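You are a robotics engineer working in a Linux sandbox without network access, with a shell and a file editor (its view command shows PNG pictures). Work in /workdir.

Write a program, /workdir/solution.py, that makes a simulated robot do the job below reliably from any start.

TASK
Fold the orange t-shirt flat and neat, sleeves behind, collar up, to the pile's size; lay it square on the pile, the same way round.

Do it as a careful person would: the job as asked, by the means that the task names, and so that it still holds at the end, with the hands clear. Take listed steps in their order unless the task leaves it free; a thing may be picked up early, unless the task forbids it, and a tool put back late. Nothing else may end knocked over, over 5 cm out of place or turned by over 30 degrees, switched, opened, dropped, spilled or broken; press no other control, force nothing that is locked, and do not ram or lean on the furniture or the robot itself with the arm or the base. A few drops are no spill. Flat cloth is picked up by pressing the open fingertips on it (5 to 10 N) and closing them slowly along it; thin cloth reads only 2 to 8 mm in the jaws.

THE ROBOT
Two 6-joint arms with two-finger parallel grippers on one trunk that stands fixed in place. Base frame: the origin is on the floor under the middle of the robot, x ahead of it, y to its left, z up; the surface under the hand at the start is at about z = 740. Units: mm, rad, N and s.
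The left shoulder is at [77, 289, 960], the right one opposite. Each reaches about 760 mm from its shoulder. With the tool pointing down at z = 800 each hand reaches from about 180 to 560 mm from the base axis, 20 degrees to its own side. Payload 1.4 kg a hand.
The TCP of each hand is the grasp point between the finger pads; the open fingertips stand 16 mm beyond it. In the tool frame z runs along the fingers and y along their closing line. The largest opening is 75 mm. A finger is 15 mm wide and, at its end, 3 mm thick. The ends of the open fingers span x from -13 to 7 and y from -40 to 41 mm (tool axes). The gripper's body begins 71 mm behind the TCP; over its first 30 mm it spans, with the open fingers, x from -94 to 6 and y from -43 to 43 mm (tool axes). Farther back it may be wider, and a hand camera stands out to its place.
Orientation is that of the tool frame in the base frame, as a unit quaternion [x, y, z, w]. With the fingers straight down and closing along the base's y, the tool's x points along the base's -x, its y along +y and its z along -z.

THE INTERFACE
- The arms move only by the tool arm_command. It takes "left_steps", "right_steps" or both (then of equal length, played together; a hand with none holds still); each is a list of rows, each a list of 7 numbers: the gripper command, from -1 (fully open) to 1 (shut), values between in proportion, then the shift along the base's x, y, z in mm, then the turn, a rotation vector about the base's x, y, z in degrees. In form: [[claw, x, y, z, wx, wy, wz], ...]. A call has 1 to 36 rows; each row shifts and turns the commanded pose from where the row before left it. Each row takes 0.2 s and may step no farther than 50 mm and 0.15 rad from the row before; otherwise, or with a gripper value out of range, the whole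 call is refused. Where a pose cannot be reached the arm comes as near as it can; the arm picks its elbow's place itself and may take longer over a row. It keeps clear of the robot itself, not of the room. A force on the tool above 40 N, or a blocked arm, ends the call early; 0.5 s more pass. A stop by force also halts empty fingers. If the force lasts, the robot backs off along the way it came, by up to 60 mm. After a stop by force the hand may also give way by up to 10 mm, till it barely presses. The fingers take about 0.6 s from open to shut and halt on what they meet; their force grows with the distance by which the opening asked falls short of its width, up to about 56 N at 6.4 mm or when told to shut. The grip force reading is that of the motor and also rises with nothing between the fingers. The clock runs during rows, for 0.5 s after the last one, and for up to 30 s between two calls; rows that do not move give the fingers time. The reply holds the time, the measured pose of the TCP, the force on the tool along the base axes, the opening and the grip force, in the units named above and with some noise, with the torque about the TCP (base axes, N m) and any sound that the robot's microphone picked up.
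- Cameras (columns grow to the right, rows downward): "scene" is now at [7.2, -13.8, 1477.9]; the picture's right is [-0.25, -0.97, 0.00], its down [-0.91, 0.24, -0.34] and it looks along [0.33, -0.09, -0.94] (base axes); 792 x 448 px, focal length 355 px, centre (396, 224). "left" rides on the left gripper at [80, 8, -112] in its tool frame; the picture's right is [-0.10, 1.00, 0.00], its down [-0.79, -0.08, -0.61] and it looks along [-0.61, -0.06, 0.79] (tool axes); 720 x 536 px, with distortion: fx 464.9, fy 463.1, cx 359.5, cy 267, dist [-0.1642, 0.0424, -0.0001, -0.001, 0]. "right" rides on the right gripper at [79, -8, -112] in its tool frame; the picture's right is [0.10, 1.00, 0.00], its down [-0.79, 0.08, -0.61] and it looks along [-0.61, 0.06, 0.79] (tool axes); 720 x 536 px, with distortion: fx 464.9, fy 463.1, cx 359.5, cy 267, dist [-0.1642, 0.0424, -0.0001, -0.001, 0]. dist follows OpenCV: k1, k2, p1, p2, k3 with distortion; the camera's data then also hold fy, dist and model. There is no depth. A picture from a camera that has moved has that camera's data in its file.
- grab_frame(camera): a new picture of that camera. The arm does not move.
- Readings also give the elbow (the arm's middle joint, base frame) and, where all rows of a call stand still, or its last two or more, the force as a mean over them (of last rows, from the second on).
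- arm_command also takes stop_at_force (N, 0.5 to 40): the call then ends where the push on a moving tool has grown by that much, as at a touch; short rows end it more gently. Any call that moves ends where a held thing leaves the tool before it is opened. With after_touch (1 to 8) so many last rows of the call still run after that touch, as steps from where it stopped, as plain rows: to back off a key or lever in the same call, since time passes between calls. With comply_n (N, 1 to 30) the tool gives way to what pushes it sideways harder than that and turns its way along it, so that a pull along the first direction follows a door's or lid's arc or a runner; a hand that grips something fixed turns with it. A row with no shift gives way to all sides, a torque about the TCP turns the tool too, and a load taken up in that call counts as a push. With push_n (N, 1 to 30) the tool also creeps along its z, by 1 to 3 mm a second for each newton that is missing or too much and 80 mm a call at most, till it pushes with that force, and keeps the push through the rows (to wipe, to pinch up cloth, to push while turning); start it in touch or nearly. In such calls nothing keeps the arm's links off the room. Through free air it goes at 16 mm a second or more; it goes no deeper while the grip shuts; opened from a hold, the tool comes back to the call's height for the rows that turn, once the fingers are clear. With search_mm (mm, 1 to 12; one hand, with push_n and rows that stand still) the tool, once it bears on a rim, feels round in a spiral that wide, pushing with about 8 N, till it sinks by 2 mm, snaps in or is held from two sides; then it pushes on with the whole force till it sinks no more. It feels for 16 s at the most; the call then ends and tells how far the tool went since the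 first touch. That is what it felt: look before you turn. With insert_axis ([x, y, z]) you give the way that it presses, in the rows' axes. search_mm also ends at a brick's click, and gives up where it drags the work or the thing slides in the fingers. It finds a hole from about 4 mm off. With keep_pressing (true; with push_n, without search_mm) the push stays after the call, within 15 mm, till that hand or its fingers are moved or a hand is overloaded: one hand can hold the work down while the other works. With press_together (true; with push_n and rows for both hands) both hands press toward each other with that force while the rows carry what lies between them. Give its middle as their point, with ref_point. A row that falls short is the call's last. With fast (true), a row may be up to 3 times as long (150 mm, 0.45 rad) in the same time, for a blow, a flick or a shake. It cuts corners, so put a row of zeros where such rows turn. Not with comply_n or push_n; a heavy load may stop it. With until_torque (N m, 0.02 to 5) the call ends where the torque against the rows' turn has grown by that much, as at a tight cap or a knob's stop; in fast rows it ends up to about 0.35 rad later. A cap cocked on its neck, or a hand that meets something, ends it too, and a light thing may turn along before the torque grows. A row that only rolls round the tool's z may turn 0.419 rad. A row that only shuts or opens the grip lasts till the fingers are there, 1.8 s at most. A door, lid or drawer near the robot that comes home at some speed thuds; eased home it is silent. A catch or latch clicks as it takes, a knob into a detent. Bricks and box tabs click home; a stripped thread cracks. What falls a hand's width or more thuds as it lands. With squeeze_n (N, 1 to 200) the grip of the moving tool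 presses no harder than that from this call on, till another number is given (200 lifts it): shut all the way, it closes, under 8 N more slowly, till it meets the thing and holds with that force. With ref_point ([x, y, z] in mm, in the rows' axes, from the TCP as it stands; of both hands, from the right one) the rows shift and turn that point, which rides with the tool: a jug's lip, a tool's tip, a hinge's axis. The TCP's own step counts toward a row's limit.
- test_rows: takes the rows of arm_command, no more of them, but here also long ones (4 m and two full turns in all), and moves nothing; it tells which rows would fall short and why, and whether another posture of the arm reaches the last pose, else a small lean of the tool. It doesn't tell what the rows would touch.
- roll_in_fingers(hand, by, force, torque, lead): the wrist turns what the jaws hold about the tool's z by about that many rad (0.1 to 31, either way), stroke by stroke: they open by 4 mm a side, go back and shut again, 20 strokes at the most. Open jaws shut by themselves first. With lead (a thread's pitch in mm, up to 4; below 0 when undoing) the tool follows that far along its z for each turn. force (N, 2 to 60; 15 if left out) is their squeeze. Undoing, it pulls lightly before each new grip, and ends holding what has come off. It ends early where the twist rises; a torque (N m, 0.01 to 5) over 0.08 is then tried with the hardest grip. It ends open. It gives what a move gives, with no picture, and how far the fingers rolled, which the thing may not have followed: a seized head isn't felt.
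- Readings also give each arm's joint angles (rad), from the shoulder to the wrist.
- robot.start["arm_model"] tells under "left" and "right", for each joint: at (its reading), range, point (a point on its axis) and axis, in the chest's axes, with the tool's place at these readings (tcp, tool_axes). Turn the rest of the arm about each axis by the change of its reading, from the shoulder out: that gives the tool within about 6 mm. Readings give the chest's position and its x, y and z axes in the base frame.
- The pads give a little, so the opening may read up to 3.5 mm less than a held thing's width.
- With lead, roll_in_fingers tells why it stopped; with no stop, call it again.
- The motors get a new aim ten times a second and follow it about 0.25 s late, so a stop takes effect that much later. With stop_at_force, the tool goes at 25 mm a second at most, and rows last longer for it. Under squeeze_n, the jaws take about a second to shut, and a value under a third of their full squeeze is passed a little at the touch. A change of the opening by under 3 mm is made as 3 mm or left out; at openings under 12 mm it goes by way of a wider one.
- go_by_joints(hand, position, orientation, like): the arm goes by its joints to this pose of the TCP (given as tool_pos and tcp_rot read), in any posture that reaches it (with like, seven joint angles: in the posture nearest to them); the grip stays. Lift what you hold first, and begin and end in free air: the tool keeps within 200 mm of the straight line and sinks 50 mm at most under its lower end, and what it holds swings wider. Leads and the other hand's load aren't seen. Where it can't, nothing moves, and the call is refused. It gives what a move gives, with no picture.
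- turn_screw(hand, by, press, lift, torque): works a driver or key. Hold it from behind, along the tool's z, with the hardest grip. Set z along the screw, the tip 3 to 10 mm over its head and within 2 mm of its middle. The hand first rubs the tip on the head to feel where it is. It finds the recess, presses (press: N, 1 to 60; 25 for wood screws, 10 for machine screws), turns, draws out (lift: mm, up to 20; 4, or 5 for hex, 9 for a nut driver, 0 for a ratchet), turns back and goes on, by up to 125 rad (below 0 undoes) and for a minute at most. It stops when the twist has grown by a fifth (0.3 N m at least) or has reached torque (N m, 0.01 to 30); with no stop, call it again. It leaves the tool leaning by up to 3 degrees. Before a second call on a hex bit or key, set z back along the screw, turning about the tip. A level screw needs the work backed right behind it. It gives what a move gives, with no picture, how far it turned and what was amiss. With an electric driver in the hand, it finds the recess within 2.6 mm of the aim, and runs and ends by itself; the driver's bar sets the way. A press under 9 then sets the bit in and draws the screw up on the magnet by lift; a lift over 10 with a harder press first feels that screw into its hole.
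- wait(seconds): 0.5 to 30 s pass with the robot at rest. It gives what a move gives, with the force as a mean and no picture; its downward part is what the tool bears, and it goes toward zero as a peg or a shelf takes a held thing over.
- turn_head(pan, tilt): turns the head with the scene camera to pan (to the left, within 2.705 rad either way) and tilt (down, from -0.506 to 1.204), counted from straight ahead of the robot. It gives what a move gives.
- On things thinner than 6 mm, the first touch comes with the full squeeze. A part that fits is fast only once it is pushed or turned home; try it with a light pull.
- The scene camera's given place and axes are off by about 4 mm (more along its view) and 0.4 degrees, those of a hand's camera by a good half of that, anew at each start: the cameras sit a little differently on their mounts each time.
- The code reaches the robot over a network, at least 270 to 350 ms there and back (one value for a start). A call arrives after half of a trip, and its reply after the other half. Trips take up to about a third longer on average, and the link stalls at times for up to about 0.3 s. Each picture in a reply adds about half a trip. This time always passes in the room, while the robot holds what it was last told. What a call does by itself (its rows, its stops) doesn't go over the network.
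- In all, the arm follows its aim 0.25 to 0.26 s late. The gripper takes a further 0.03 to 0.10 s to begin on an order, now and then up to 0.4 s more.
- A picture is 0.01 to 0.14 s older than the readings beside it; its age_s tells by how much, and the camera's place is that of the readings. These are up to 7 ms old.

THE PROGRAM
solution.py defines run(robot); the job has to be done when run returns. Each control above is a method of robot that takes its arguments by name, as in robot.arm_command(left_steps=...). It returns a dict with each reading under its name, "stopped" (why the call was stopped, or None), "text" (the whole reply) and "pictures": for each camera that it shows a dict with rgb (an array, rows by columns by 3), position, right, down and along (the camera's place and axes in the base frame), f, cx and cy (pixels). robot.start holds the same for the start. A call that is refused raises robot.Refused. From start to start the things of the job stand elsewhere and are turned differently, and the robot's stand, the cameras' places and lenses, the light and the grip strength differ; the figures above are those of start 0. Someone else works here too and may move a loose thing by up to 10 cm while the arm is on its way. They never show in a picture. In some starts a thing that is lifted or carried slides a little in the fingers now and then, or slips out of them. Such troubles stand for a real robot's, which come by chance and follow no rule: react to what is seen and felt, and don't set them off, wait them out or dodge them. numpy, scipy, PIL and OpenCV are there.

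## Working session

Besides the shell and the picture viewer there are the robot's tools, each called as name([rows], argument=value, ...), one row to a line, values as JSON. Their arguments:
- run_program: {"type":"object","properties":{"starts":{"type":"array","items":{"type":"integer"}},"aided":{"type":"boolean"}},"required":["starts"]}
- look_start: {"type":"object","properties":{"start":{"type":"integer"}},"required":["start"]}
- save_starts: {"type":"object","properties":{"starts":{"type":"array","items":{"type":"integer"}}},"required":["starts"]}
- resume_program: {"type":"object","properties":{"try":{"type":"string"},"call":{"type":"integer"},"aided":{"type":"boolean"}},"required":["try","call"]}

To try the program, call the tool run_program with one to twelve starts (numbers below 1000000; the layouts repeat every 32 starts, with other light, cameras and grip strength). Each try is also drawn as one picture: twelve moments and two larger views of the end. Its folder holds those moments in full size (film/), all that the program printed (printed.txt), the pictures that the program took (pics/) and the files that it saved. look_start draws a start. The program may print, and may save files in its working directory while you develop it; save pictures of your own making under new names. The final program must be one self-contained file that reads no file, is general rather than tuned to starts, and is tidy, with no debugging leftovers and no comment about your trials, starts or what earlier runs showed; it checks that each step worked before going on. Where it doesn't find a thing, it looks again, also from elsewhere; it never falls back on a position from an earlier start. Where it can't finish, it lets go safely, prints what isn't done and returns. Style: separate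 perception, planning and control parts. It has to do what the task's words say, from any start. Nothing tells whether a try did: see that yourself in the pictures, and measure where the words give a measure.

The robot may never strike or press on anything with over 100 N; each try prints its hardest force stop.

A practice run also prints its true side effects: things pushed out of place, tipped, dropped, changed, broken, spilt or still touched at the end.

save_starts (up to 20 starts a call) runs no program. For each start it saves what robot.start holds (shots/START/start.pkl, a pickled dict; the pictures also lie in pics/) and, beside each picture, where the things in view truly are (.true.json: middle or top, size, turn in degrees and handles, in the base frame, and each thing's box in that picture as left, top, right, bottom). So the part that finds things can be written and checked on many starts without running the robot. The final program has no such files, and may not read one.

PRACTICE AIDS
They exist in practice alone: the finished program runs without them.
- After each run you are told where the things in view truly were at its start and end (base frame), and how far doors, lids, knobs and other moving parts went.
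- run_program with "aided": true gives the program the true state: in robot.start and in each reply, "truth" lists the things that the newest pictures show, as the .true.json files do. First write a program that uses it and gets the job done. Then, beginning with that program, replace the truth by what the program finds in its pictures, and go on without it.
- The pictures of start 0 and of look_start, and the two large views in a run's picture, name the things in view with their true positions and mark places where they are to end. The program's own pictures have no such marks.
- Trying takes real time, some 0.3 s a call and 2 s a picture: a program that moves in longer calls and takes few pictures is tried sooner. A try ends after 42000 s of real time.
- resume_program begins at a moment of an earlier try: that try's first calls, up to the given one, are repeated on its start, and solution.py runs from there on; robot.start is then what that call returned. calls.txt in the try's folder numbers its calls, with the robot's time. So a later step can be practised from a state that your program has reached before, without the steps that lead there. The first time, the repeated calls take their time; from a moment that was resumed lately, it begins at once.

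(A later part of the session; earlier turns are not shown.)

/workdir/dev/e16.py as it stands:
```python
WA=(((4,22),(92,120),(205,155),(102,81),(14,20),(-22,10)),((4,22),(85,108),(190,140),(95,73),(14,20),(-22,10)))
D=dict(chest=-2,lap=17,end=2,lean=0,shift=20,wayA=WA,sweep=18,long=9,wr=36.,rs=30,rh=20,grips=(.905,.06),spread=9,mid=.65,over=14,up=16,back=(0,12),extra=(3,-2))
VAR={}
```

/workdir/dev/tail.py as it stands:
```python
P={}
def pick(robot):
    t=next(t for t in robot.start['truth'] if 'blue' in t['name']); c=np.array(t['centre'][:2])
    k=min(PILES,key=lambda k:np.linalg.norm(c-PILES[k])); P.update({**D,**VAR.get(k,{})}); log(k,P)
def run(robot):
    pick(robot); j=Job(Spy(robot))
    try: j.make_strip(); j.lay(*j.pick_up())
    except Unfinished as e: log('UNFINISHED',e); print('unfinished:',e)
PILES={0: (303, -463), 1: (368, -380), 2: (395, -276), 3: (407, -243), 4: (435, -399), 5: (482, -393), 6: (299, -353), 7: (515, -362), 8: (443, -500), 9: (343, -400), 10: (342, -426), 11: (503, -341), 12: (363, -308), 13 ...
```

View /tmp/a.png

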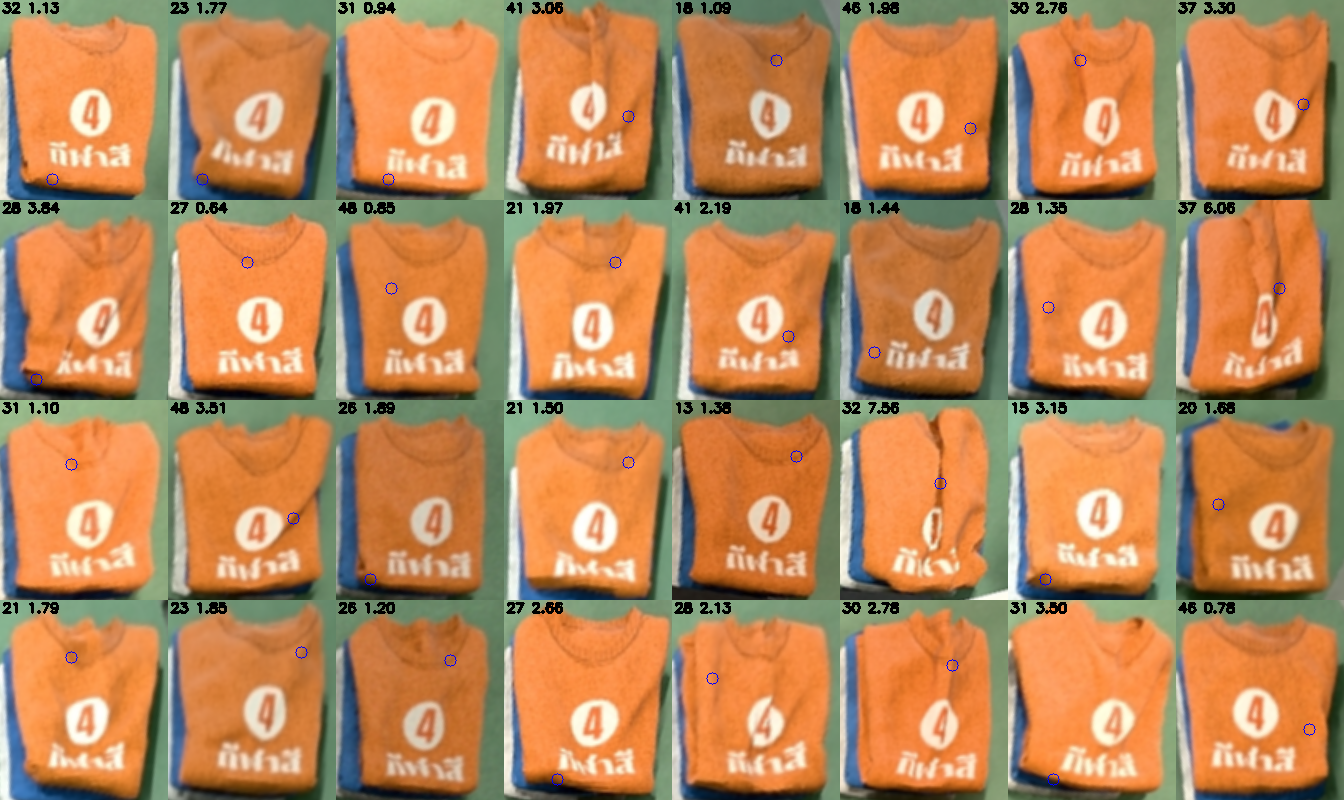

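```bash
cd /workdir/dev; wc -l p0_head.py p1_see.py p2_arm.py p3_job.py devhead.py e16.py tail.py; cat p0_head.py p1_see.py
```

```text
   73 p0_head.py
  292 p1_see.py
  216 p2_arm.py
  259 p3_job.py
   36 devhead.py
    3 e16.py
    9 tail.py
  888 total
"""Fold a T-shirt (sides and sleeves behind, then in half) and lay it on the pile.

Units are mm and degrees. A Frame on a garment has u from its lower edge toward the collar
and v to the left of that.
"""
import math
import re
from collections import namedtuple

import cv2
import numpy as np
from scipy.optimize import minimize
from scipy.spatial import cKDTree
from scipy.spatial.transform import Rotation

TABLE_Z = 740.0
PILE_HEIGHT = 42.0
HANDS = ("left", "right")
FULL_OPENING = 75.0
TIP = np.array([-3.0, 0.0, 16.0])      # middle of the fingertips, in tool axes
UP = np.array([0.0, 0.0, 1.0])


class Unfinished(Exception):
    """The job cannot be carried on; the message says what is not done."""


# ---------------------------------------------------------------- geometry

def turn(axis, degrees):
    axis = np.asarray(axis, float)
    return cv2.Rodrigues(axis * math.radians(degrees) / np.linalg.norm(axis))[0]


def rotvec(matrix):
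    return Rotation.from_matrix(matrix).as_rotvec()


def pointing_down(yaw):
    """Fingers straight down, closing along the v of a frame that is turned by yaw."""
    return turn(UP, yaw) @ np.diag([-1.0, 1.0, -1.0])


def wrapped(degrees):
    return (degrees + 180.0) % 360.0 - 180.0


class Frame:
    """A level frame; calling it gives the base-frame point at (u, v, height over the table)."""

    def __init__(self, origin, angle):
        self.origin = np.array([origin[0], origin[1], TABLE_Z])
        self.angle = wrapped(angle)
        self.u, self.v, _ = turn(UP, angle).T

    def __call__(self, u, v, height=0.0):
        return self.origin + u * self.u + v * self.v + height * UP

    def moved(self, u, v, angle=0.0):
        return Frame(self(u, v), self.angle + angle)

    def local(self, points):
        return (np.asarray(points)[..., :2] - self.origin[:2]) @ np.array([self.u[:2], self.v[:2]]).T

    def placed(self, points):
        return points @ np.array([self.u[:2], self.v[:2]]) + self.origin[:2]

    def toward(self, other, part, pivot):
        """The frame on its way to the other one, its point (pivot, 0) going in a straight line."""
        middle = (1 - part) * self(pivot, 0) + part * other(pivot, 0)
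        return Frame(middle, self.angle + part * wrapped(other.angle - self.angle)).moved(-pivot, 0)


# ---------------------------------------------------------------- perception

VIEW_X, VIEW_Y, VIEW_STEP = (140.0, 900.0), (-720.0, 640.0), 2.0
CLEAR_ROWS = 180        # rows of a hand camera's picture that the fingers never cover

Shirt = namedtuple("Shirt", "frame length width outline")      # outline in the frame's own axes
Oblong = namedtuple("Oblong", "frame length width taper bulge")
Draped = namedtuple("Draped", "reach collar fold")      # u of the collar, v of the middle at the collar and the fold


def square(size):
    return np.ones((size, size), np.uint8)


def colours(image):
    """Masks of the orange shirt, the blue shirt on the pile and the green table."""
    r, g, b = cv2.split(image)
    return ((r > 1.15 * g) & (r > 1.4 * b) & (r > 50),
            (b > 1.2 * g) & (b > 1.6 * r) & (b > 60),
            (g > 1.08 * r) & (g > 1.04 * b) & (g > 35))


class View:
    """A scene picture resampled on a level plane (rows along x, columns along y), split by colour."""

    def __init__(self, picture, height):
        x = np.arange(*VIEW_X, VIEW_STEP, dtype=np.float32)[:, None]
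        y = np.arange(*VIEW_Y, VIEW_STEP, dtype=np.float32)[None, :]
        eye = np.asarray(picture["position"], float)

        def along(name):
            axis = picture[name]
            return (x - eye[0]) * axis[0] + (y - eye[1]) * axis[1] + (TABLE_Z + height - eye[2]) * axis[2]

        depth = along("along")
        column = (picture["cx"] + picture["f"] * along("right") / depth).astype(np.float32)
        row = (picture["cy"] + picture["f"] * along("down") / depth).astype(np.float32)
        image = cv2.remap(np.ascontiguousarray(picture["rgb"]), column, row, cv2.INTER_LINEAR)
        self.image = cv2.blur(image.astype(np.float32), (2, 2))
        self.orange, self.blue, self.table = colours(self.image)

    @staticmethod
    def contour(mask, least_area):
        """Row and column of the pixels round the largest patch of the mask, or None."""
        mask = cv2.morphologyEx(mask.astype(np.uint8), cv2.MORPH_OPEN, square(3))
        contours = cv2.findContours(mask, cv2.RETR_EXTERNAL, cv2.CHAIN_APPROX_NONE)[0]
        largest = max(contours, key=cv2.contourArea, default=None)
        if largest is None or cv2.contourArea(largest) * VIEW_STEP ** 2 < least_area:
            return None
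        return largest[:, 0, ::-1]

    @staticmethod
    def points(pixels):
        return (pixels - 0.5) * VIEW_STEP + [VIEW_X[0], VIEW_Y[0]]

    def outline(self, mask, least_area=12000):
        pixels = self.contour(mask, least_area)
        return None if pixels is None else self.points(pixels)

    def free_outline(self):
        """The part of the shirt's outline that borders on the table, not on something in front of it."""
        pixels = self.contour(self.orange, 6000)
        if pixels is None:
            return None
        other = cv2.morphologyEx((~self.orange & ~self.table).astype(np.uint8), cv2.MORPH_OPEN, square(5))
        free = pixels[cv2.dilate(other, square(9))[pixels[:, 0], pixels[:, 1]] == 0]
        return self.points(free) if len(free) > 40 else None

    def patch(self, frame, u, v):
        """The picture on a grid of the frame: rows at the given u, columns at the given v."""
        points = frame.placed(np.stack(np.meshgrid(u, v, indexing="ij"), axis=-1))
        pixels = ((points - [VIEW_X[0], VIEW_Y[0]]) / VIEW_STEP + 0.5).astype(np.float32)
        return cv2.remap(self.image, pixels[..., 1], pixels[..., 0], cv2.INTER_LINEAR)

    def near_edge(self):
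        """The x at which the table top comes into sight in front of the robot."""
        ahead = slice(int((-150 - VIEW_Y[0]) / VIEW_STEP), int((300 - VIEW_Y[0]) / VIEW_STEP))
        covered = (self.table | self.orange)[:, ahead].mean(axis=1) > 0.9
        return VIEW_X[0] + VIEW_STEP * np.argmax(covered)


def fit_line(points):
    """Slope and offset of the second coordinate over the first, leaving out stray points."""
    kept = points
    for _ in range(3):
        line = np.polyfit(kept[:, 0], kept[:, 1], 1)
        miss = np.abs(np.polyval(line, points[:, 0]) - points[:, 1])
        kept = points[miss <= max(2.0, 2.0 * np.median(miss))]
    return line


def through_collar(frame, outline, width, sides):
    """The frame set from the hem's middle (as the unfolded sides show it) through the middle of the collar."""
    own = frame.local(outline)
    u, v = own.T
    edges = [side * v[(u > 25) & (u < 110) & (np.abs(side * v - width / 2) < 25)] for side in sides]
    shifts = [side * (np.median(edge) - width / 2) for side, edge in zip(sides, edges) if len(edge) > 15]
    hem = np.array([65.0, np.mean(shifts) if shifts else 0.0])
    points = [own[(np.abs(side * v - 60) < 25) & (u > 0.8 * u.max())] for side in (1, -1)]
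    if min(map(len, points)) < 10:
        return frame
    neck = np.mean([point[point[:, 0] > point[:, 0].max() - 5].mean(axis=0) for point in points], axis=0)
    slope = (neck[1] - hem[1]) / (neck[0] - hem[0])
    return frame.moved(0, hem[1] - slope * hem[0], math.degrees(math.atan(slope)))


def mirror_axes(outline):
    """Frames along the likeliest mirror axes of an outline, the best first."""
    tree, middle = cKDTree(outline), (outline.max(axis=0) + outline.min(axis=0)) / 2

    def frame_at(axis):
        return Frame(middle, axis[0]).moved(0, axis[1])

    def asymmetry(axis, cap=40):
        frame = frame_at(axis)
        return np.minimum(tree.query(frame.placed(frame.local(outline[::8]) * [1, -1]))[0], cap).mean()

    guesses = [min(((angle, shift) for angle in range(first, first + 45, 5) for shift in (-30, -10, 10, 30)),
                   key=asymmetry) for first in range(-25, 155, 45)]
    for axis in sorted(guesses, key=asymmetry):
        for cap in (30, 8):
            options = {"initial_simplex": np.array(axis) + [[0, 0], [cap / 8, 0], [0, cap / 2]], "xatol": 0.1}
            axis = minimize(asymmetry, axis, (cap,), "Nelder-Mead", options=options).x
        if asymmetry(axis, 8) < 6.0:
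            yield frame_at(axis)


def find_shirt(view):
    """The spread-out shirt: a mirror-like outline with sleeves wider than its body. None if there is none."""
    outline = view.free_outline()
    for frame in () if outline is None else mirror_axes(outline):
        u, v = frame.local(outline).T
        if u[np.argmax(np.abs(v))] < (u.min() + u.max()) / 2:
            frame, u, v = frame.moved(0, 0, 180), -u, -v
        length = u.max() - u.min()
        body = np.abs(v[(u > u.min() + 0.1 * length) & (u < u.min() + 0.5 * length)])
        if len(body) < 40 or np.abs(v).max() < 1.3 * np.median(body) or length < 2.2 * np.median(body):
            continue
        width = 2 * np.median(body)
        hem = u[(u < u.min() + 25) & (np.abs(v) < 0.4 * width)]
        frame = through_collar(frame.moved(np.median(hem) if len(hem) > 20 else u.min(), 0), outline, width, (1, -1))
        own = frame.local(outline)
        return Shirt(frame, own[:, 0].max(), width, own)
    return None


def follow(shape, frame, outline):
    """The frame shifted and turned till the shape (in its axes) lies on the outline, and the share that does."""
    tree = cKDTree(outline)
    shape = shape[::4]
    for reach in (80, 50, 30, 30, 20, 20, 12, 12, 8, 8, 8):
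        distance, index = tree.query(frame.placed(shape))
        near = distance < reach
        if near.sum() < 10:
            return frame, 0.0
        own, seen = shape[near], outline[index[near]]
        a, b = own - own.mean(axis=0), seen - seen.mean(axis=0)
        angle = math.degrees(math.atan2(np.sum(a[:, 0] * b[:, 1] - a[:, 1] * b[:, 0]), np.sum(a * b)))
        frame = Frame(seen.mean(axis=0), angle).moved(*-own.mean(axis=0))
    return frame, np.mean(tree.query(frame.placed(shape))[0] < 10)


def find_oblong(outline, angle):
    """A folded garment whose collar points roughly along angle; the frame is in the middle of its lower edge."""
    if outline is None:
        return None
    middle, _, tilt = cv2.minAreaRect(outline.astype(np.float32))
    frame = Frame(middle, (tilt - angle + 45) % 90 - 45 + angle)
    own = frame.local(outline)
    half = own.max(axis=0)
    sides = [own[(np.abs(own[:, 0] + 0.08 * half[0]) < 0.72 * half[0]) & (side * own[:, 1] > 0)] for side in (1, -1)]
    if min(len(side) for side in sides) < 20:
        return None
    left, right = (fit_line(side) for side in sides)
    frame = frame.moved(0, (left[1] + right[1]) / 2, math.degrees(math.atan((left[0] + right[0]) / 2)))
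    u, v = frame.local(outline).T
    width = left[1] - right[1]
    lower = u[(u < 0) & (np.abs(v) < 0.4 * width)]
    if len(lower) < 10:
        return None
    start = np.percentile(lower, 35)
    bulge = max(np.abs(v).max() - width / 2, start - u.min())
    return Oblong(frame.moved(start, 0), u.max() - start, width, math.degrees(left[0] - right[0]), bulge)


def side_lines(frame, outline, start, end):
    """Lines (v over u) along the left and the right side of a folded garment; None if one is hidden."""
    own = frame.local(outline)
    own = own[(own[:, 0] > start) & (own[:, 0] < end)]
    middle = (own[:, 1].max() + own[:, 1].min()) / 2
    sides = [own[side * (own[:, 1] - middle) > 45] for side in (1, -1)]
    return [fit_line(side) for side in sides] if min(map(len, sides)) > 15 else None


def last_edge(cloth, clear):
    """For each row, the index of its last cloth pixel; NaN where something in front hides what lies beyond it."""
    last = cloth.shape[1] - 1 - np.argmax(cloth[:, ::-1], axis=1)
    beyond = np.minimum(last + 4, cloth.shape[1] - 1)
    return np.where(cloth.any(axis=1) & clear[np.arange(len(last)), beyond], last, np.nan)


def find_draped(view, centre, grip, widths):
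    """Where the shirt lies on the pile while the hand, at u = grip, still holds its fold. None if it is not seen."""
    u, v = np.arange(-150.0, 230.0, 2.0), np.arange(-170.0, 171.0, 2.0)
    image = view.patch(centre, u, v)
    orange, blue, table = colours(image)
    cloth = cv2.morphologyEx(orange.astype(np.uint8), cv2.MORPH_OPEN, square(3)) > 0
    left = v[0] + 2 * last_edge(cloth, blue | table | (image.min(axis=2) > 110))
    right = v[-1] - 2 * last_edge(cloth[:, ::-1], (blue | table)[:, ::-1])
    ends = u[0] + 2 * last_edge(cloth.T, (blue | table).T)
    if np.isfinite(ends).sum() < 15:
        return None
    reach = np.nanpercentile(ends, 85)

    def middle(start, end, width):
        band = (u > start) & (u < end)
        both = band & (left - right > 0.75 * width)
        if both.sum() >= 6:
            return np.median(left[both] + right[both]) / 2
        return np.nanmedian(left[band]) - width / 2 if np.isfinite(left[band]).sum() >= 4 else None

    collar, fold = middle(reach - 95, reach - 35, widths[0]), middle(grip + 5, grip + 60, widths[1])
    log('edges', [(round(np.nanmedian(left[b])) if np.isfinite(left[b]).any() else None, round(np.nanmedian(right[b])) if np.isfinite(right[b]).any() else None) for b in ((u>reach-95)&(u<reach-35),(u>grip+5)&(u<grip+60))])  #DEV
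    return None if collar is None or fold is None else Draped(reach, collar, fold)


def print_middle(view, strip):
    """The v of the middle of the print on the chest, which marks the shirt's centre line."""
    v = np.arange(6 - strip.width / 2, strip.width / 2 - 6, 2.0)
    image = view.patch(strip.frame, np.arange(0.48, 0.76, 0.004) * strip.length, v)
    white = np.nonzero((image[..., 2] > 0.7 * image[..., 0]) & ~colours(image)[2])[1]
    return float(np.mean(np.percentile(v[white], [3, 97]))) if len(white) > 100 else 0.0


def close_outline(picture, height):
    """The cloth's edge that a hand camera sees ahead of its fingers, as points on a level plane."""
    r, g, b = cv2.split(cv2.blur(picture["rgb"][:CLEAR_ROWS].astype(np.float32), (3, 3)))
    pixels = View.contour((r > 1.15 * g) & (r > 1.4 * b) & (r > 30), 8000)
    if pixels is None:
        return None
    printed = cv2.dilate(((r > 0.95 * g) & (b > 0.7 * r) & (r > 215)).astype(np.uint8), square(11))
    inside = (pixels > 2).all(axis=1) & (pixels < np.array(r.shape) - 3).all(axis=1)
    pixels = pixels[inside & (printed[pixels[:, 0], pixels[:, 1]] == 0)]
    if len(pixels) < 120:
        return None
    pixels = pixels[::len(pixels) // 60, ::-1].astype(float)
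    lens = np.array([[picture["f"], 0, picture["cx"]], [0, picture.get("fy", picture["f"]), picture["cy"]], [0, 0, 1]])
    flat = cv2.undistortPoints(pixels[:, None], lens, np.asarray(picture.get("dist", np.zeros(5)), float))[:, 0]
    rays = flat @ np.array([picture["right"], picture["down"]]) + picture["along"]
    eye = np.asarray(picture["position"], float)
    return (eye + rays * (TABLE_Z + height - eye[2]) / rays[:, 2:])[:, :2]


def hand_bias(picture, height, tip, outline, expected):
    """What to add to a place in the scene view for this hand to meet it, from an edge that both cameras see."""
    points = close_outline(picture, height)
    if points is None:
        return None
    weights = 1 / (1 + np.sum((points - picture["position"][:2]) ** 2, axis=1) / 50 ** 2)
    weights /= weights.sum()
    tree = cKDTree(outline)

    def misses(guess):
        return tree.query((points - tip[:2]) @ turn(UP, guess[2])[:2, :2].T + tip[:2] - guess[:2])[0]

    def cost(guess, cap):
        doubt = np.sum((guess[:2] - expected) ** 2) / 25 ** 2 + (guess[2] / 8) ** 2
        return weights @ np.minimum(misses(guess), cap) ** 2 + doubt

    steps = range(-30, 31, 5)
    best = min((np.append(expected + [x, y], 0.0) for x in steps for y in steps), key=lambda guess: cost(guess, 10))
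    simplex = best + np.vstack([np.zeros(3), 3 * np.eye(3)])
    best = minimize(cost, best, (5,), "Nelder-Mead", options={"initial_simplex": simplex, "xatol": 0.2}).x
    log('bias', best, round(weights @ (misses(best) < 4), 2))  #DEV
    return best[:2] if weights @ (misses(best) < 4) > 0.7 else None


class Eyes:
    def __init__(self, robot):
        self.robot = robot
        self.face()

    def face(self, pan=-0.1, tilt=1.1):
        self.robot.turn_head(pan=pan, tilt=tilt)

    def picture(self, camera="scene"):
        return self.robot.grab_frame(camera=camera)["pictures"][camera]

    def look(self, height):
        return View(self.picture(), height)
```

```bash
cd /workdir/dev; cat p2_arm.py; cat devhead.py e16.py tail.py
```

```text
# ---------------------------------------------------------------- control

Key = namedtuple("Key", "tip tool opening step", defaults=(None, None, 45.0))     # None: as before


class Arm:
    """Closed-form reach test of one arm, with its dimensions taken from the arm model."""

    def __init__(self, model, chest):
        point = np.array(model["point"]) + chest
        axis = np.array(model["axis"])
        tool = np.array(model["tool_axes"]).T
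        self.base = point[0, :2]
        self.shoulder = np.array([np.linalg.norm(point[1, :2] - self.base), point[1, 2]])
        self.upper = np.linalg.norm(point[3] - point[1])
        self.fore = np.linalg.norm(point[4] - point[3])
        wrist = point[6] + axis[6] * np.dot(point[5] - point[6], axis[6])
        self.link = np.linalg.norm(wrist - point[4])
        self.wrist = tool.T @ (wrist - np.array(model["tcp"]) - chest)
        bend = math.acos(np.dot(point[3] - point[1], point[4] - point[3]) / self.upper / self.fore)
        self.elbow_offset = model["at"][3] - bend
        self.pitch_limit = model["range"][4][1] - 0.08
        self.roll_limit = model["range"][6][1] - 0.04

    def heading(self, point):
        return math.degrees(math.atan2(point[1] - self.base[1], point[0] - self.base[0]))

    def joints(self, tip, tool):
        """Shoulder, elbow, wrist pitch and roll for a fingertip pose; None beyond the arm's length."""
        wrist = tip + tool @ (self.wrist - TIP)
        dx, dy = wrist[:2] - self.base
        radius = math.hypot(dx, dy)
        out, side = np.array([dx, dy, 0.0]) / radius, np.array([-dy, dx, 0.0]) / radius
        pitch = math.atan2(tool[:, 2] @ out, tool[2, 2]) % (2 * math.pi)
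        r = radius - self.link * math.sin(pitch) - self.shoulder[0]
        z = wrist[2] - self.link * math.cos(pitch) - self.shoulder[1]
        cos_bend = (r * r + z * z - self.upper ** 2 - self.fore ** 2) / (2 * self.upper * self.fore)
        if not -0.96 < cos_bend < 0.88:
            return None
        bend = math.acos(cos_bend)
        shoulder = math.atan2(r, z) - math.atan2(self.fore * math.sin(bend), self.upper + self.fore * cos_bend)
        elbow = bend + self.elbow_offset
        return shoulder, elbow, pitch - shoulder - elbow, math.atan2(tool[:, 0] @ side, tool[:, 1] @ side)

    def reaches(self, tip, tool):
        q = self.joints(tip, tool)
        return q is not None and abs(q[2]) < self.pitch_limit

    def leaned(self, tip, tool, axis=None):
        """The tool orientation nearest to the given one, leaning outward, that reaches the tip."""
        side = np.array([tip[1] - self.base[1], self.base[0] - tip[0], 0.0])
        axis = side if axis is None else axis * np.sign(axis @ side)
        for lean in range(0, 70):
            candidate = turn(axis, lean) @ tool if lean else tool
            if self.reaches(tip, candidate):
                return candidate
        return None

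    def sink(self, tip, force):
        """How far the aim must lie under a surface for this soft arm to press on it with that force."""
        radius = np.linalg.norm(tip[:2] - self.base)
        return float(np.clip(force / 0.7 * (radius / 290.0) ** 1.4, 7.0, 32.0))


class Hands:
    """Moves the fingertips of one or both hands through key poses."""

    def __init__(self, robot):
        self.robot = robot
        self.reading = robot.start
        chest = np.array(self.reading["chest position"])
        self.arms = {hand: Arm(self.reading["arm_model"][hand], chest) for hand in HANDS}
        self.aim = {hand: Key(*self.pose(hand), min(self.width(hand), FULL_OPENING)) for hand in HANDS}
        self.unsure = set()     # hands whose aim was taken from a reading under load

    def pose(self, hand):
        tool = Rotation.from_quat(self.reading[hand + "_tcp_rot"]).as_matrix()
        return np.array(self.reading[hand + "_tool_pos"], float) + tool @ TIP, tool

    def adopt(self, hand):
        self.aim[hand] = Key(*self.pose(hand), self.aim[hand].opening)

    def width(self, hand):
        return float(self.reading[hand + "_width"])

    def holds(self, hand):
        return self.width(hand) >= 1.3

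    def reachable(self, hand, key):
        tool = self.arms[hand].leaned(key.tip, key.tool)
        if tool is None: log('!!! no reach', hand, key.tip)  #DEV
        return key if tool is None else key._replace(tool=tool)

    def between(self, starts, goals):
        """The poses of the rows from starts to goals, each within the limits of one row."""
        turns = {hand: rotvec(goal.tool @ starts[hand].tool.T) for hand, goal in goals.items()}
        count = max(max(math.ceil(np.linalg.norm(goal.tip - starts[hand].tip) / goal.step - 1e-6),
                        math.ceil(np.linalg.norm(turns[hand]) / 0.135), 1) for hand, goal in goals.items())
        return [{hand: self.reachable(hand, Key(
            (1 - part) * starts[hand].tip + part * goal.tip,
            cv2.Rodrigues(part * turns[hand])[0] @ starts[hand].tool,
            (1 - part) * starts[hand].opening + part * goal.opening)) for hand, goal in goals.items()}
            for part in np.arange(1, count + 1) / count]

    @staticmethod
    def rows(starts, goals):
        """One row for each hand, or as many equal ones as the limits of a row ask for."""
        steps = {hand: (goal.tip - goal.tool @ TIP - starts[hand].tip + starts[hand].tool @ TIP,
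                        rotvec(goal.tool @ starts[hand].tool.T)) for hand, goal in goals.items()}
        count = max(max(math.ceil(np.linalg.norm(shift) / 49.5), math.ceil(np.linalg.norm(spin) / 0.148), 1)
                    for shift, spin in steps.values())
        return [{hand: [float(np.clip(1 - 2 * goals[hand].opening / FULL_OPENING, -1, 1)),
                        *map(float, shift / count), *map(float, np.degrees(spin / count))]
                 for hand, (shift, spin) in steps.items()}] * count

    def move(self, keys):
        """Plays the keys (a list for each hand). False if a stop or a row that fell short cut the move off."""
        poses, last = [], self.aim
        for step in zip(*keys.values()):
            goals = {hand: self.reachable(hand, Key(
                np.asarray(key.tip, float), last[hand].tool if key.tool is None else key.tool,
                last[hand].opening if key.opening is None else key.opening, key.step))
                for hand, key in zip(keys, step)}
            poses += self.between(last, goals)
            last = goals
        while poses:
            rows = []
            while poses and len(rows) + len(more := self.rows(self.aim, poses[0])) <= 36:
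                rows += more
                self.aim.update(poses.pop(0))
            self.reading = self.robot.arm_command(
                **{hand + "_steps": [row[hand] for row in rows] for hand in keys})
            report(self, len(rows))  #DEV
            if self.reading["stopped"] or "out of reach" in self.reading["text"]:
                for hand in keys:
                    self.adopt(hand)
                self.unsure.update(keys)
                return False
        return True

    def go(self, keys):
        """Like move, but after a cut it carries on to the keys that are left."""
        while not self.move(keys):
            hand, own = next(iter(keys.items()))
            nearest = int(np.argmin([np.linalg.norm(key.tip - self.aim[hand].tip) for key in own]))
            if nearest == len(own) - 1:
                return False
            keys = {hand: own[nearest + 1:] for hand, own in keys.items()}
        return True

    def hover(self, spots, way=85.0, height=20.0):
        """Brings the fingertips from above to just over the spots (a Key for each hand)."""
        return self.move({hand: [spot._replace(tip=spot.tip + way * UP, step=50.0),
                                 spot._replace(tip=spot.tip + height * UP, step=35.0)]
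                          for hand, spot in spots.items()})

    def stroke(self, hand, spot, shift, force, tilt):
        """Keys that press the open fingertips on the spot and shut them slowly, the hand moving by shift meanwhile.

        The aim is tipped against the way the soft arm gives. It bobs a little, since a row that stands still
        would wait for the fingers.
        """
        arm = self.arms[hand]
        sink, outward = arm.sink(spot.tip, force), Frame(arm.base, arm.heading(spot.tip))
        tool = turn(outward.v, 0.095 * sink - 0.08 * shift @ outward.u) @ spot.tool @ turn([1, 0, 0], tilt)
        low = spot.tip + (self.aim[hand].tip - self.pose(hand)[0]) * [0.6, 0.6, 0.0] - sink * UP
        openings = [spot.opening, *np.arange(spot.opening - 7, 9, -7), 0.0, 0.0, 0.0]
        return [Key(low, tool, spot.opening, 11.0)] + [
            Key(low + shift * (1 - opening / spot.opening) - 1.2 * (-1) ** i * UP, tool, opening)
            for i, opening in enumerate(openings)]

    def pinch(self, spots, shifts, force, least):
        """Pinches up the cloth. A hand that misses a ply strokes it smooth and tries again at another tilt."""
        self.hover({h: s._replace(tip=s.tip + 55 * s.tool[:, 1] * [1, 1, 0] * (1 if len(spots) == 1 else -np.sign(s.tool[:, 1] @ shifts[h]))) for h, s in spots.items()}, way=45.0); shoot(self, spots, 'h1')  #DEV
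        for tilt in (0.0, 4.0, -4.0, 8.0, -8.0, 0.0):
            if not self.hover(spots, way=45.0):
                continue
            shoot(self, spots, 'h2')  #DEV
            strokes = {hand: self.stroke(hand, spot, shifts[hand], force, tilt) for hand, spot in spots.items()}
            self.move({h: k[:1] for h, k in strokes.items()}); shoot(self, spots, 'press')  #DEV
            self.move({h: k[1:] for h, k in strokes.items()}); shoot(self, spots, 'shut')  #DEV
            log('PINCH', tilt, {h: self.width(h) for h in spots})  #DEV
            spots = {hand: spot for hand, spot in spots.items() if self.width(hand) < least}
            if not spots:
                return True
            least = least - 0.25 if least > 5 else least
            self.move({hand: strokes[hand][:0:-1] + [spot._replace(tip=spot.tip + 20 * UP, step=15.0)]
                       for hand, spot in spots.items()})
        return False

    def release(self, sweeps, opening=30.0):
        """Opens the fingers and lifts them off; each hand sweeps its tuck of cloth flat on the way."""
        keys = {}
        for hand, sweep in sweeps.items():
            tip = self.aim[hand].tip
            tip = np.array([tip[0], tip[1], max(tip[2], self.pose(hand)[0][2] - 6)])
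            keys[hand] = [Key(tip + part * sweep + height * UP, None, opening)
                          for part, height in ((0.1, 1.5), (0.4, 3), (0.7, 5), (0.9, 12), (1, 25), (1, 50), (1, 98))]
        self.go(keys)

    def park(self, hands=HANDS):
        """Takes the hands out of the camera's view of the table."""
        places = {"left": Key(np.array([280.0, 490.0, 900.0]), pointing_down(-45), None, 50.0),
                  "right": Key(np.array([215.0, -490.0, 950.0]), pointing_down(20), None, 50.0)}
        ways = {"left": np.array([380.0, 340.0, 890.0]), "right": np.array([320.0, -330.0, 930.0])}
        self.go({hand: [Key(ways[hand], pointing_down(self.clear_yaw(hand)), None, 50.0), places[hand]]
                 for hand in hands})
        for hand in self.unsure.intersection(hands):
            self.adopt(hand)
        self.unsure.difference_update(hands)

    def clear_yaw(self, hand):
        across = self.aim[hand].tool[:, 1]
        return float(np.clip(math.degrees(math.atan2(-across[0], across[1])), -70, 70))


import time,sys
np.set_printoptions(precision=0, suppress=True, linewidth=200)
LOG=open('log.txt','w'); T0=time.time()
def log(*a): print(*a,file=LOG,flush=True)
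def report(s,n):
    L=s.reading; f=sys._getframe(2); names=[]
    while f and len(names)<3:
        if f.f_code.co_name not in('go','move'): names.append(f.f_code.co_name)
        f=f.f_back
    o=f"[{time.time()-T0:.0f}s t={L['time']:.1f}] {'<'.join(names[:2])}({n}) {L['stopped'] or ''}"
    for h in HANDS:
        p,R=s.pose(h)
        o+=f" | {h[0]} {p} e{p-s.aim[h].tip} r{np.degrees(rotvec(R@s.aim[h].tool.T))} F{np.array(L[h+'_ft_force'])} w{L[h+'_width']} g{L[h+'_finger_force']}"
    log(o)
    extra=[l for l in L['text'].split('\n') if not l.startswith(('left_','right_','time','chest','head','left joints','right joints','truth'))]
    if extra: log('   TEXT',extra)
class Spy:
    def __init__(s,r): s.r=r; s.n=0; s.count={'left':0,'right':0}
    def __getattr__(s,k): return getattr(s.r,k)
    def grab_frame(s,camera):
        o=s.r.grab_frame(camera=camera); T=o.get('truth') or []
        if camera=='scene': s.n+=1
        else: s.count[camera]+=1
        log('snap',camera,s.n,[{k:t[k] for k in t if k in('own_corners','neck','top_z','centre','yaw')} for t in T if 'white' not in t['name']])
        return o
def mark(j,name): log('MARK',name,j.eyes.robot.n+1)
def snap(j,name): mark(j,name); return j.eyes.picture()
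def true_offset(j,view):
    sh=find_shirt(view); t=next((t for t in j.eyes.robot.start.get('truth') or [] if 'orange' in t['name']),None)
    if t is None or sh is None: return
    c=np.array(t['own_corners'])[:,:2]; hem=c[:2].mean(0); d=np.array(t['neck'][:2])-hem; T=Frame(hem,math.degrees(math.atan2(d[1],d[0])))
    log('true offset',sh.frame(sh.length-224,0)-T(226,0))
def shoot(s,hands,name):
    for h in hands:
        s.robot.r.grab_frame(camera=h); s.robot.count[h]+=1; p,R=s.pose(h)
        log('SHOT',name,h,s.robot.count[h],*np.round(p,1).tolist(),*np.round(rotvec(R),4).tolist(),*np.round(rotvec(s.aim[h].tool),4).tolist(),*s.reading[h+'_ft_force'],*s.reading[h+'_moment'],s.width(h))
WA=(((4,22),(92,120),(205,155),(102,81),(14,20),(-22,10)),((4,22),(85,108),(190,140),(95,73),(14,20),(-22,10)))
D=dict(chest=-2,lap=17,end=2,lean=0,shift=20,wayA=WA,sweep=18,long=9,wr=36.,rs=30,rh=20,grips=(.905,.06),spread=9,mid=.65,over=14,up=16,back=(0,12),extra=(3,-2))
VAR={}
P={}
def pick(robot):
    t=next(t for t in robot.start['truth'] if 'blue' in t['name']); c=np.array(t['centre'][:2])
    k=min(PILES,key=lambda k:np.linalg.norm(c-PILES[k])); P.update({**D,**VAR.get(k,{})}); log(k,P)
def run(robot):
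    pick(robot); j=Job(Spy(robot))
    try: j.make_strip(); j.lay(*j.pick_up())
    except Unfinished as e: log('UNFINISHED',e); print('unfinished:',e)
PILES={0: (303, -463), 1: (368, -380), 2: (395, -276), 3: (407, -243), 4: (435, -399), 5: (482, -393), 6: (299, -353), 7: (515, -362), 8: (443, -500), 9: (343, -400), 10: (342, -426), 11: (503, -341), 12: (363, -308), 13: (293, -383), 14: (390, -400), 15: (437, -388), 16: (321, -301), 17: (331, -351), 18: (405, -476), 19: (302, -484), 20: (411, -372), 21: (414, -378), 22: (321, -323), 23: (519, -370), 24: (413, -346), 25: (324, -404), 26: (390, -316), 27: (394, -336), 28: (447, -328), 29: (373, -344), 30: (341, -361), 31: (403, -401)}
```

```bash
cd /workdir/dev; cat p3_job.py
```

```text
# ---------------------------------------------------------------- planning

SIDE_GRIPS = {"left": 0.825, "right": 0.115}      # along the shirt, as parts of its length
SIDE_OPENING = 45.0
HALF_OPENING = 72.0


def level_tool(arm, tip, yaw):
    """Fingers down, leaning no more than the reach needs, if possible with both fingertips at one height."""
    tool = pointing_down(yaw)
    leaned = arm.leaned(tip + 15 * UP, tool, tool[:, 1])
    if leaned is None or leaned[2, 2] > -math.cos(math.radians(35)):
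        leaned = arm.leaned(tip + 15 * UP, tool)
    return tool if leaned is None else leaned


def work_place(edge, pile):
    """Where the shirt's hem is to lie for folding: collar to the left, on the table, clear of the pile."""
    left_most = max(pile.frame(u, pile.width / 2)[1] for u in (0, pile.length))
    return Frame((max(402.0, edge + 160), max(-185.0, left_most + 62)), 94)


def plan_turn(arms, shirt, goal):
    """Keys that press on two points of the shirt and slide it, flat and taut, to the frame goal."""
    start = shirt.frame
    points, yaws = {}, {}
    for hand, v, x, span, twist in (("left", 0.435, 605, (0.6, 0.7), 45), ("right", -0.315, 262, (0.125, 0.29), 100)):
        u = (x - start(0, v * shirt.width)[0]) / max(start.u[0], 0.5)
        points[hand] = np.array([np.clip(u, span[0] * shirt.length, span[1] * shirt.length), v * shirt.width])
        yaws[hand] = arms[hand].heading(start(*points[hand])) - twist
    middle = np.mean(list(points.values()), axis=0)
    keys = {hand: [] for hand in HANDS}
    for part in np.linspace(0, 1, 7):
        frame = start.toward(goal, part, shirt.length / 2)
        for hand, point in points.items():
            tip = frame(*(point + 6 * part * (point - middle) / np.linalg.norm(point - middle)))
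            tool = pointing_down(yaws[hand] + wrapped(frame.angle - start.angle))
            keys[hand].append(Key(tip - arms[hand].sink(tip, 6.0) * UP, tool, 0.0, 32.0 if part else 11.0))
    return keys


def strip_widths(shirt, pile):
    """Width between the side folds at each hand.

    It is the pile's at the chest. Half way down, the two flaps just overlap, so that one pinch takes them both.
    """
    chest, middle = pile.width + P['chest'], shirt.width / 2 - P['lap']
    slope = (chest - middle) / (0.85 - 0.48)
    return {hand: middle + slope * (SIDE_GRIPS[hand] - 0.48) for hand in HANDS}


def side_spot(arm, hand, frame, u, v):
    tip = frame(u, v)
    return Key(tip, level_tool(arm, tip, frame.angle - (180 if hand == "left" else 0)), SIDE_OPENING)


def plan_side_fold(grips, inward, ways):
    """Keys that lift the pinched line over the shirt till the flap hangs free, and lay it back on the flap.

    A way lists how far inward and how high a hand goes. The hands keep the line between them taut.
    """
    apart = math.dist(grips["left"][:2], grips["right"][:2]) + P['spread']
    along = np.cross(inward, UP)
    along *= np.sign(along @ (grips["left"] - grips["right"]))
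    keys = {hand: [] for hand in HANDS}
    for i, points in enumerate(zip(*(ways[hand] for hand in HANDS))):
        left, right = (np.append(grips[hand][:2], TABLE_Z + height) + over * inward
                       for hand, (over, height) in zip(HANDS, points))
        gap = (left - right) @ along
        more = math.sqrt(apart ** 2 - math.dist(left, right) ** 2 + gap ** 2) - gap
        for hand, tip in zip(HANDS, (left + more / 2 * along, right - more / 2 * along)):
            keys[hand].append(Key(tip, step=40.0 if i < 3 else 30.0))
    return keys


def first_way(hand):
    return P['wayA'][HANDS.index(hand)]


def second_way(width, back):
    """The second side may not go farther than the cloth between the two folds allows."""
    span = width - SIDE_OPENING / 2
    return ((2, 22), (P['mid'] * span, 0.78 * span), (span + back + P['over'], span + P['up']), (span + back - 2, span + 2),
            (back + 12, 20), (back - 6, 10))


class Laying:
    """Keys that draw the doubled shirt, hanging from the hand, over the pile from its far end."""

    def __init__(self, arm, centre, tool, hanging):
        self.centre, self.hanging = centre, hanging
        self.end = P['end'] - hanging / 2
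        yaw = max(centre.angle - 90, arm.heading(centre(self.end, 0)) - 112)
        self.tool = turn(UP, yaw - math.degrees(math.atan2(-tool[0, 1], tool[1, 1]))) @ tool

    def key(self, u, v, height, step, lean=0.0):
        tip = self.centre(u, v, PILE_HEIGHT + height)
        lean = min(lean, P['lean'], float(np.interp(tip[0], [193, 215, 260, 330], [-22, 0, 0, 45])))
        return Key(tip, turn(-self.centre.v, lean) @ self.tool, None, step)

    def above(self, far):
        return self.key(1.07 * self.hanging, far, self.hanging + 55, 35.0)

    def draw(self, far, near):
        return [self.key(1.02 * self.hanging, far, self.hanging - 5, 25.0),
                self.key(0.26 * self.hanging, (far + near) / 2, 0.51 * self.hanging, 28.0),
                self.key(self.end + 25, near, 35, 25.0, 35)]

    def lift(self, near):
        return [self.key(0.26 * self.hanging, near, 0.61 * self.hanging, 35.0),
                self.key(0.66 * self.hanging, near, self.hanging + 25, 35.0)]

    def set_down(self, pull, near):
        return self.key(self.end + 25 - pull, near, P['rh'], 15.0, 45)


# ---------------------------------------------------------------- the job

class Job:
    def __init__(self, robot):
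        self.hands = Hands(robot)
        self.eyes = Eyes(robot)
        self.arms = self.hands.arms
        self.bias = {hand: np.zeros(2) for hand in HANDS}

    def for_hand(self, hand, frame):
        """A frame from the scene view, where this hand finds it."""
        return Frame(frame.origin[:2] + self.bias[hand], frame.angle)

    def sight(self, spots, outline, height, across=None):
        """Hovers over the spots and renews the hands' biases from the cloth's edge (a straight one: across it)."""
        self.hands.hover(spots, height=25.0)
        for hand in spots:
            bias = hand_bias(self.eyes.picture(hand), height, self.hands.pose(hand)[0], outline, self.bias[hand])
            if bias is not None:
                change = bias - self.bias[hand]
                self.bias[hand] += change if across is None else across * (change @ across)

    def see_pile(self, picture):
        view = View(picture, PILE_HEIGHT - 8)
        pile = find_oblong(view.outline(view.blue), 0)
        log('pile', pile and (pile.frame(pile.length / 2, 0), round(pile.frame.angle, 1), np.round(pile[1:])))  #DEV
        return pile

    def see_shirt(self, view):
        shirt = find_shirt(view)
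        log('shirt', shirt and (shirt.frame.origin, round(shirt.frame.angle, 1), round(shirt.length), round(shirt.width)))  #DEV
        if shirt is None:
            raise Unfinished("the shirt is not seen lying spread out")
        return shirt

    def slide(self, keys):
        spots = {hand: own[0]._replace(tip=np.append(own[0].tip[:2], TABLE_Z)) for hand, own in keys.items()}
        if self.hands.hover(spots):
            self.hands.go(keys)
        self.hands.go({hand: [Key(self.hands.aim[hand].tip * [1, 1, 0] + (TABLE_Z + height) * UP, step=step)
                              for height, step in ((20, 20.0), (95, 45.0))] for hand in keys})
        self.hands.park()

    def fold_side(self, shirt, frame, outline, side, lines, ways):
        corners = {"left": (shirt.length - 35, 72), "right": (32, shirt.width / 2 - 25)}
        self.sight({hand: side_spot(self.arms[hand], hand, self.for_hand(hand, frame), u, side * v)
                    for hand, (u, v) in corners.items()}, outline, 3)
        spots = {hand: side_spot(self.arms[hand], hand, self.for_hand(hand, frame), SIDE_GRIPS[hand] * shirt.length,
                                 side * lines[hand]) for hand in HANDS}
        inward = -side * frame.v
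        if not self.hands.pinch(spots, dict.fromkeys(HANDS, P['shift'] * inward), 9.0, 2.45):
            raise Unfinished("the shirt's side could not be pinched up")
        grips = {hand: self.hands.pose(hand)[0] for hand in HANDS}
        log('grips', [round((grips[h] - spots[h].tip) @ inward) for h in HANDS])  #DEV
        keys = plan_side_fold(grips, inward, ways)
        for hand in HANDS:
            keys[hand][0] = keys[hand][0]._replace(tool=spots[hand].tool)
        if False:  #DEV
            self.hands.go({h: k[:3] for h, k in keys.items()}); snap(self, 'topB' if side < 0 else 'topA'); self.eyes.picture('left'); keys = {h: k[3:] for h, k in keys.items()}  #DEV
        self.hands.go(keys)
        self.hands.release(dict.fromkeys(HANDS, -P['sweep'] * inward))
        self.hands.park()

    def make_strip(self):
        SIDE_GRIPS.update(zip(HANDS, P['grips']))  #DEV
        self.hands.park()
        picture = self.eyes.picture()
        view = View(picture, 2)
        self.pile, self.edge = self.see_pile(picture), view.near_edge()
        shirt, goal = self.see_shirt(view), work_place(self.edge, self.pile)
        for _ in range(3):
            self.slide(plan_turn(self.arms, shirt, goal))
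            mark(self, 'rotated')  #DEV
            shirt = self.see_shirt(self.eyes.look(2))
            if abs(shirt.frame.angle - 90) < 12:
                break
        widths = strip_widths(shirt, self.pile)
        lines = {hand: widths[hand] / 2 + extra for hand, extra in zip(HANDS, P['extra'])}
        self.fold_side(shirt, shirt.frame, shirt.frame.placed(shirt.outline), 1, lines, dict(zip(HANDS, P['wayA'])))
        mark(self, 'foldA')  #DEV
        outline = self.eyes.look(4).free_outline()
        frame, share = follow(shirt.outline[shirt.outline[:, 1] < 50], shirt.frame, outline)
        frame = through_collar(frame, outline, shirt.width, (-1,))
        own = frame.local(outline)
        edge = fit_line(own[(own[:, 0] > 30) & (own[:, 0] < 0.9 * shirt.length) & (own[:, 1] > 35)])
        folded = {hand: np.polyval(edge, SIDE_GRIPS[hand] * shirt.length) for hand in HANDS}
        lines = {hand: float(np.clip(widths[hand] - folded[hand], widths[hand] / 2 - 8, widths[hand] / 2 + 8))
                 for hand in HANDS}
        log('foldA', frame.origin, round(frame.angle, 1), round(share, 2), np.array([*folded.values()]), 'vB', np.array([*lines.values()]), 'aim', np.array([*widths.values()]))  #DEV
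        self.fold_side(shirt, frame, outline, -1, lines, {hand: second_way(lines[hand] + folded[hand], back) for hand, back in zip(HANDS, P['back'])})
        mark(self, 'strip')  #DEV

    def pick_up(self):
        hands, arm = self.hands, self.arms["right"]
        picture = self.eyes.picture()
        view = View(picture, 8)
        outline = view.outline(view.orange)
        strip = find_oblong(outline, 90)
        log('oblong', strip and (strip.frame.origin, round(strip.frame.angle, 1), np.round(strip[1:])))  #DEV
        if strip is None or strip.width > 200:
            raise Unfinished("the shirt's sides are not folded")
        self.pile = self.see_pile(picture)
        u = strip.length / 2 - P['long']
        frame = self.for_hand("right", strip.frame)
        tool = level_tool(arm, frame(u, 0, 2), frame.angle - 90)
        self.sight({"right": Key(frame(u, strip.width / 2 - 35, 8), tool, HALF_OPENING)}, outline, 8, frame.v[:2])
        left, right = (np.polyval(line, u) for line in side_lines(strip.frame, outline, u - 50, u + 50))
        middle, self.fold_width = (left + right) / 2, left - right
        centre = print_middle(view, strip)
        self.chest_width = np.subtract(*(np.polyval(line, 0.85 * strip.length) for line in side_lines(strip.frame, outline, 0.75 * strip.length, 0.92 * strip.length)))
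        log('half line W %.0f chest %.0f mid %.0f print %.0f' % (left - right, self.chest_width, middle, centre))  #DEV
        frame = self.for_hand("right", strip.frame).moved(u, middle + float(np.clip(0.8 * (middle - centre), -10, 10)))
        spot = {"right": Key(frame(0, 0, 2), tool, HALF_OPENING)}
        if not hands.pinch(spot, {"right": np.zeros(3)}, 10.0, 7.1):
            raise Unfinished("the shirt's middle could not be pinched up")
        log('got', frame.local(hands.pose('right')[0]), hands.width('right'))  #DEV
        hanging = strip.length - u - 33
        u, v = frame.local(hands.pose("right")[0])
        hands.go({"right": [Key(frame(u, v, 40), tool, None, 25.0), Key(frame(u + 15, v, hanging + 95), tool, None, 35.0)]})
        return tool, hanging

    def lay(self, tool, hanging):
        hands = self.hands
        centre = self.pile.frame.moved(self.pile.length / 2, 0)
        laying = Laying(self.arms["right"], self.for_hand("right", centre), tool, hanging)
        far = near = 0.0
        for attempt in range(3):
            hands.go({"right": (laying.lift(near) if attempt else []) + [laying.above(far)]})
            if not attempt: snap(self, 'over')  #DEV
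            else: self.eyes.robot.wait(seconds=0.5)
            hands.go({"right": laying.draw(far, near)})
            draped = find_draped(View(snap(self, 'lay'), PILE_HEIGHT + 14), centre, laying.end + 25, (self.chest_width, self.fold_width))
            log('held', draped and np.round(draped))  #DEV
            reach, collar, fold = draped or (130.0, 0.0, 0.0)
            near -= float(np.clip(fold, -20, 20))
            if abs(collar) < 9 and abs(fold) < 15:
                break
            far -= float(np.clip(collar, -35, 35))
        hands.go({"right": [laying.set_down(float(np.clip(reach - 110, 12, 45)), near)]})
        hands.release({"right": -P['rs'] * centre.u}, P['wr'])
        hands.park(["right"])
        snap(self, 'end')  #DEV
```

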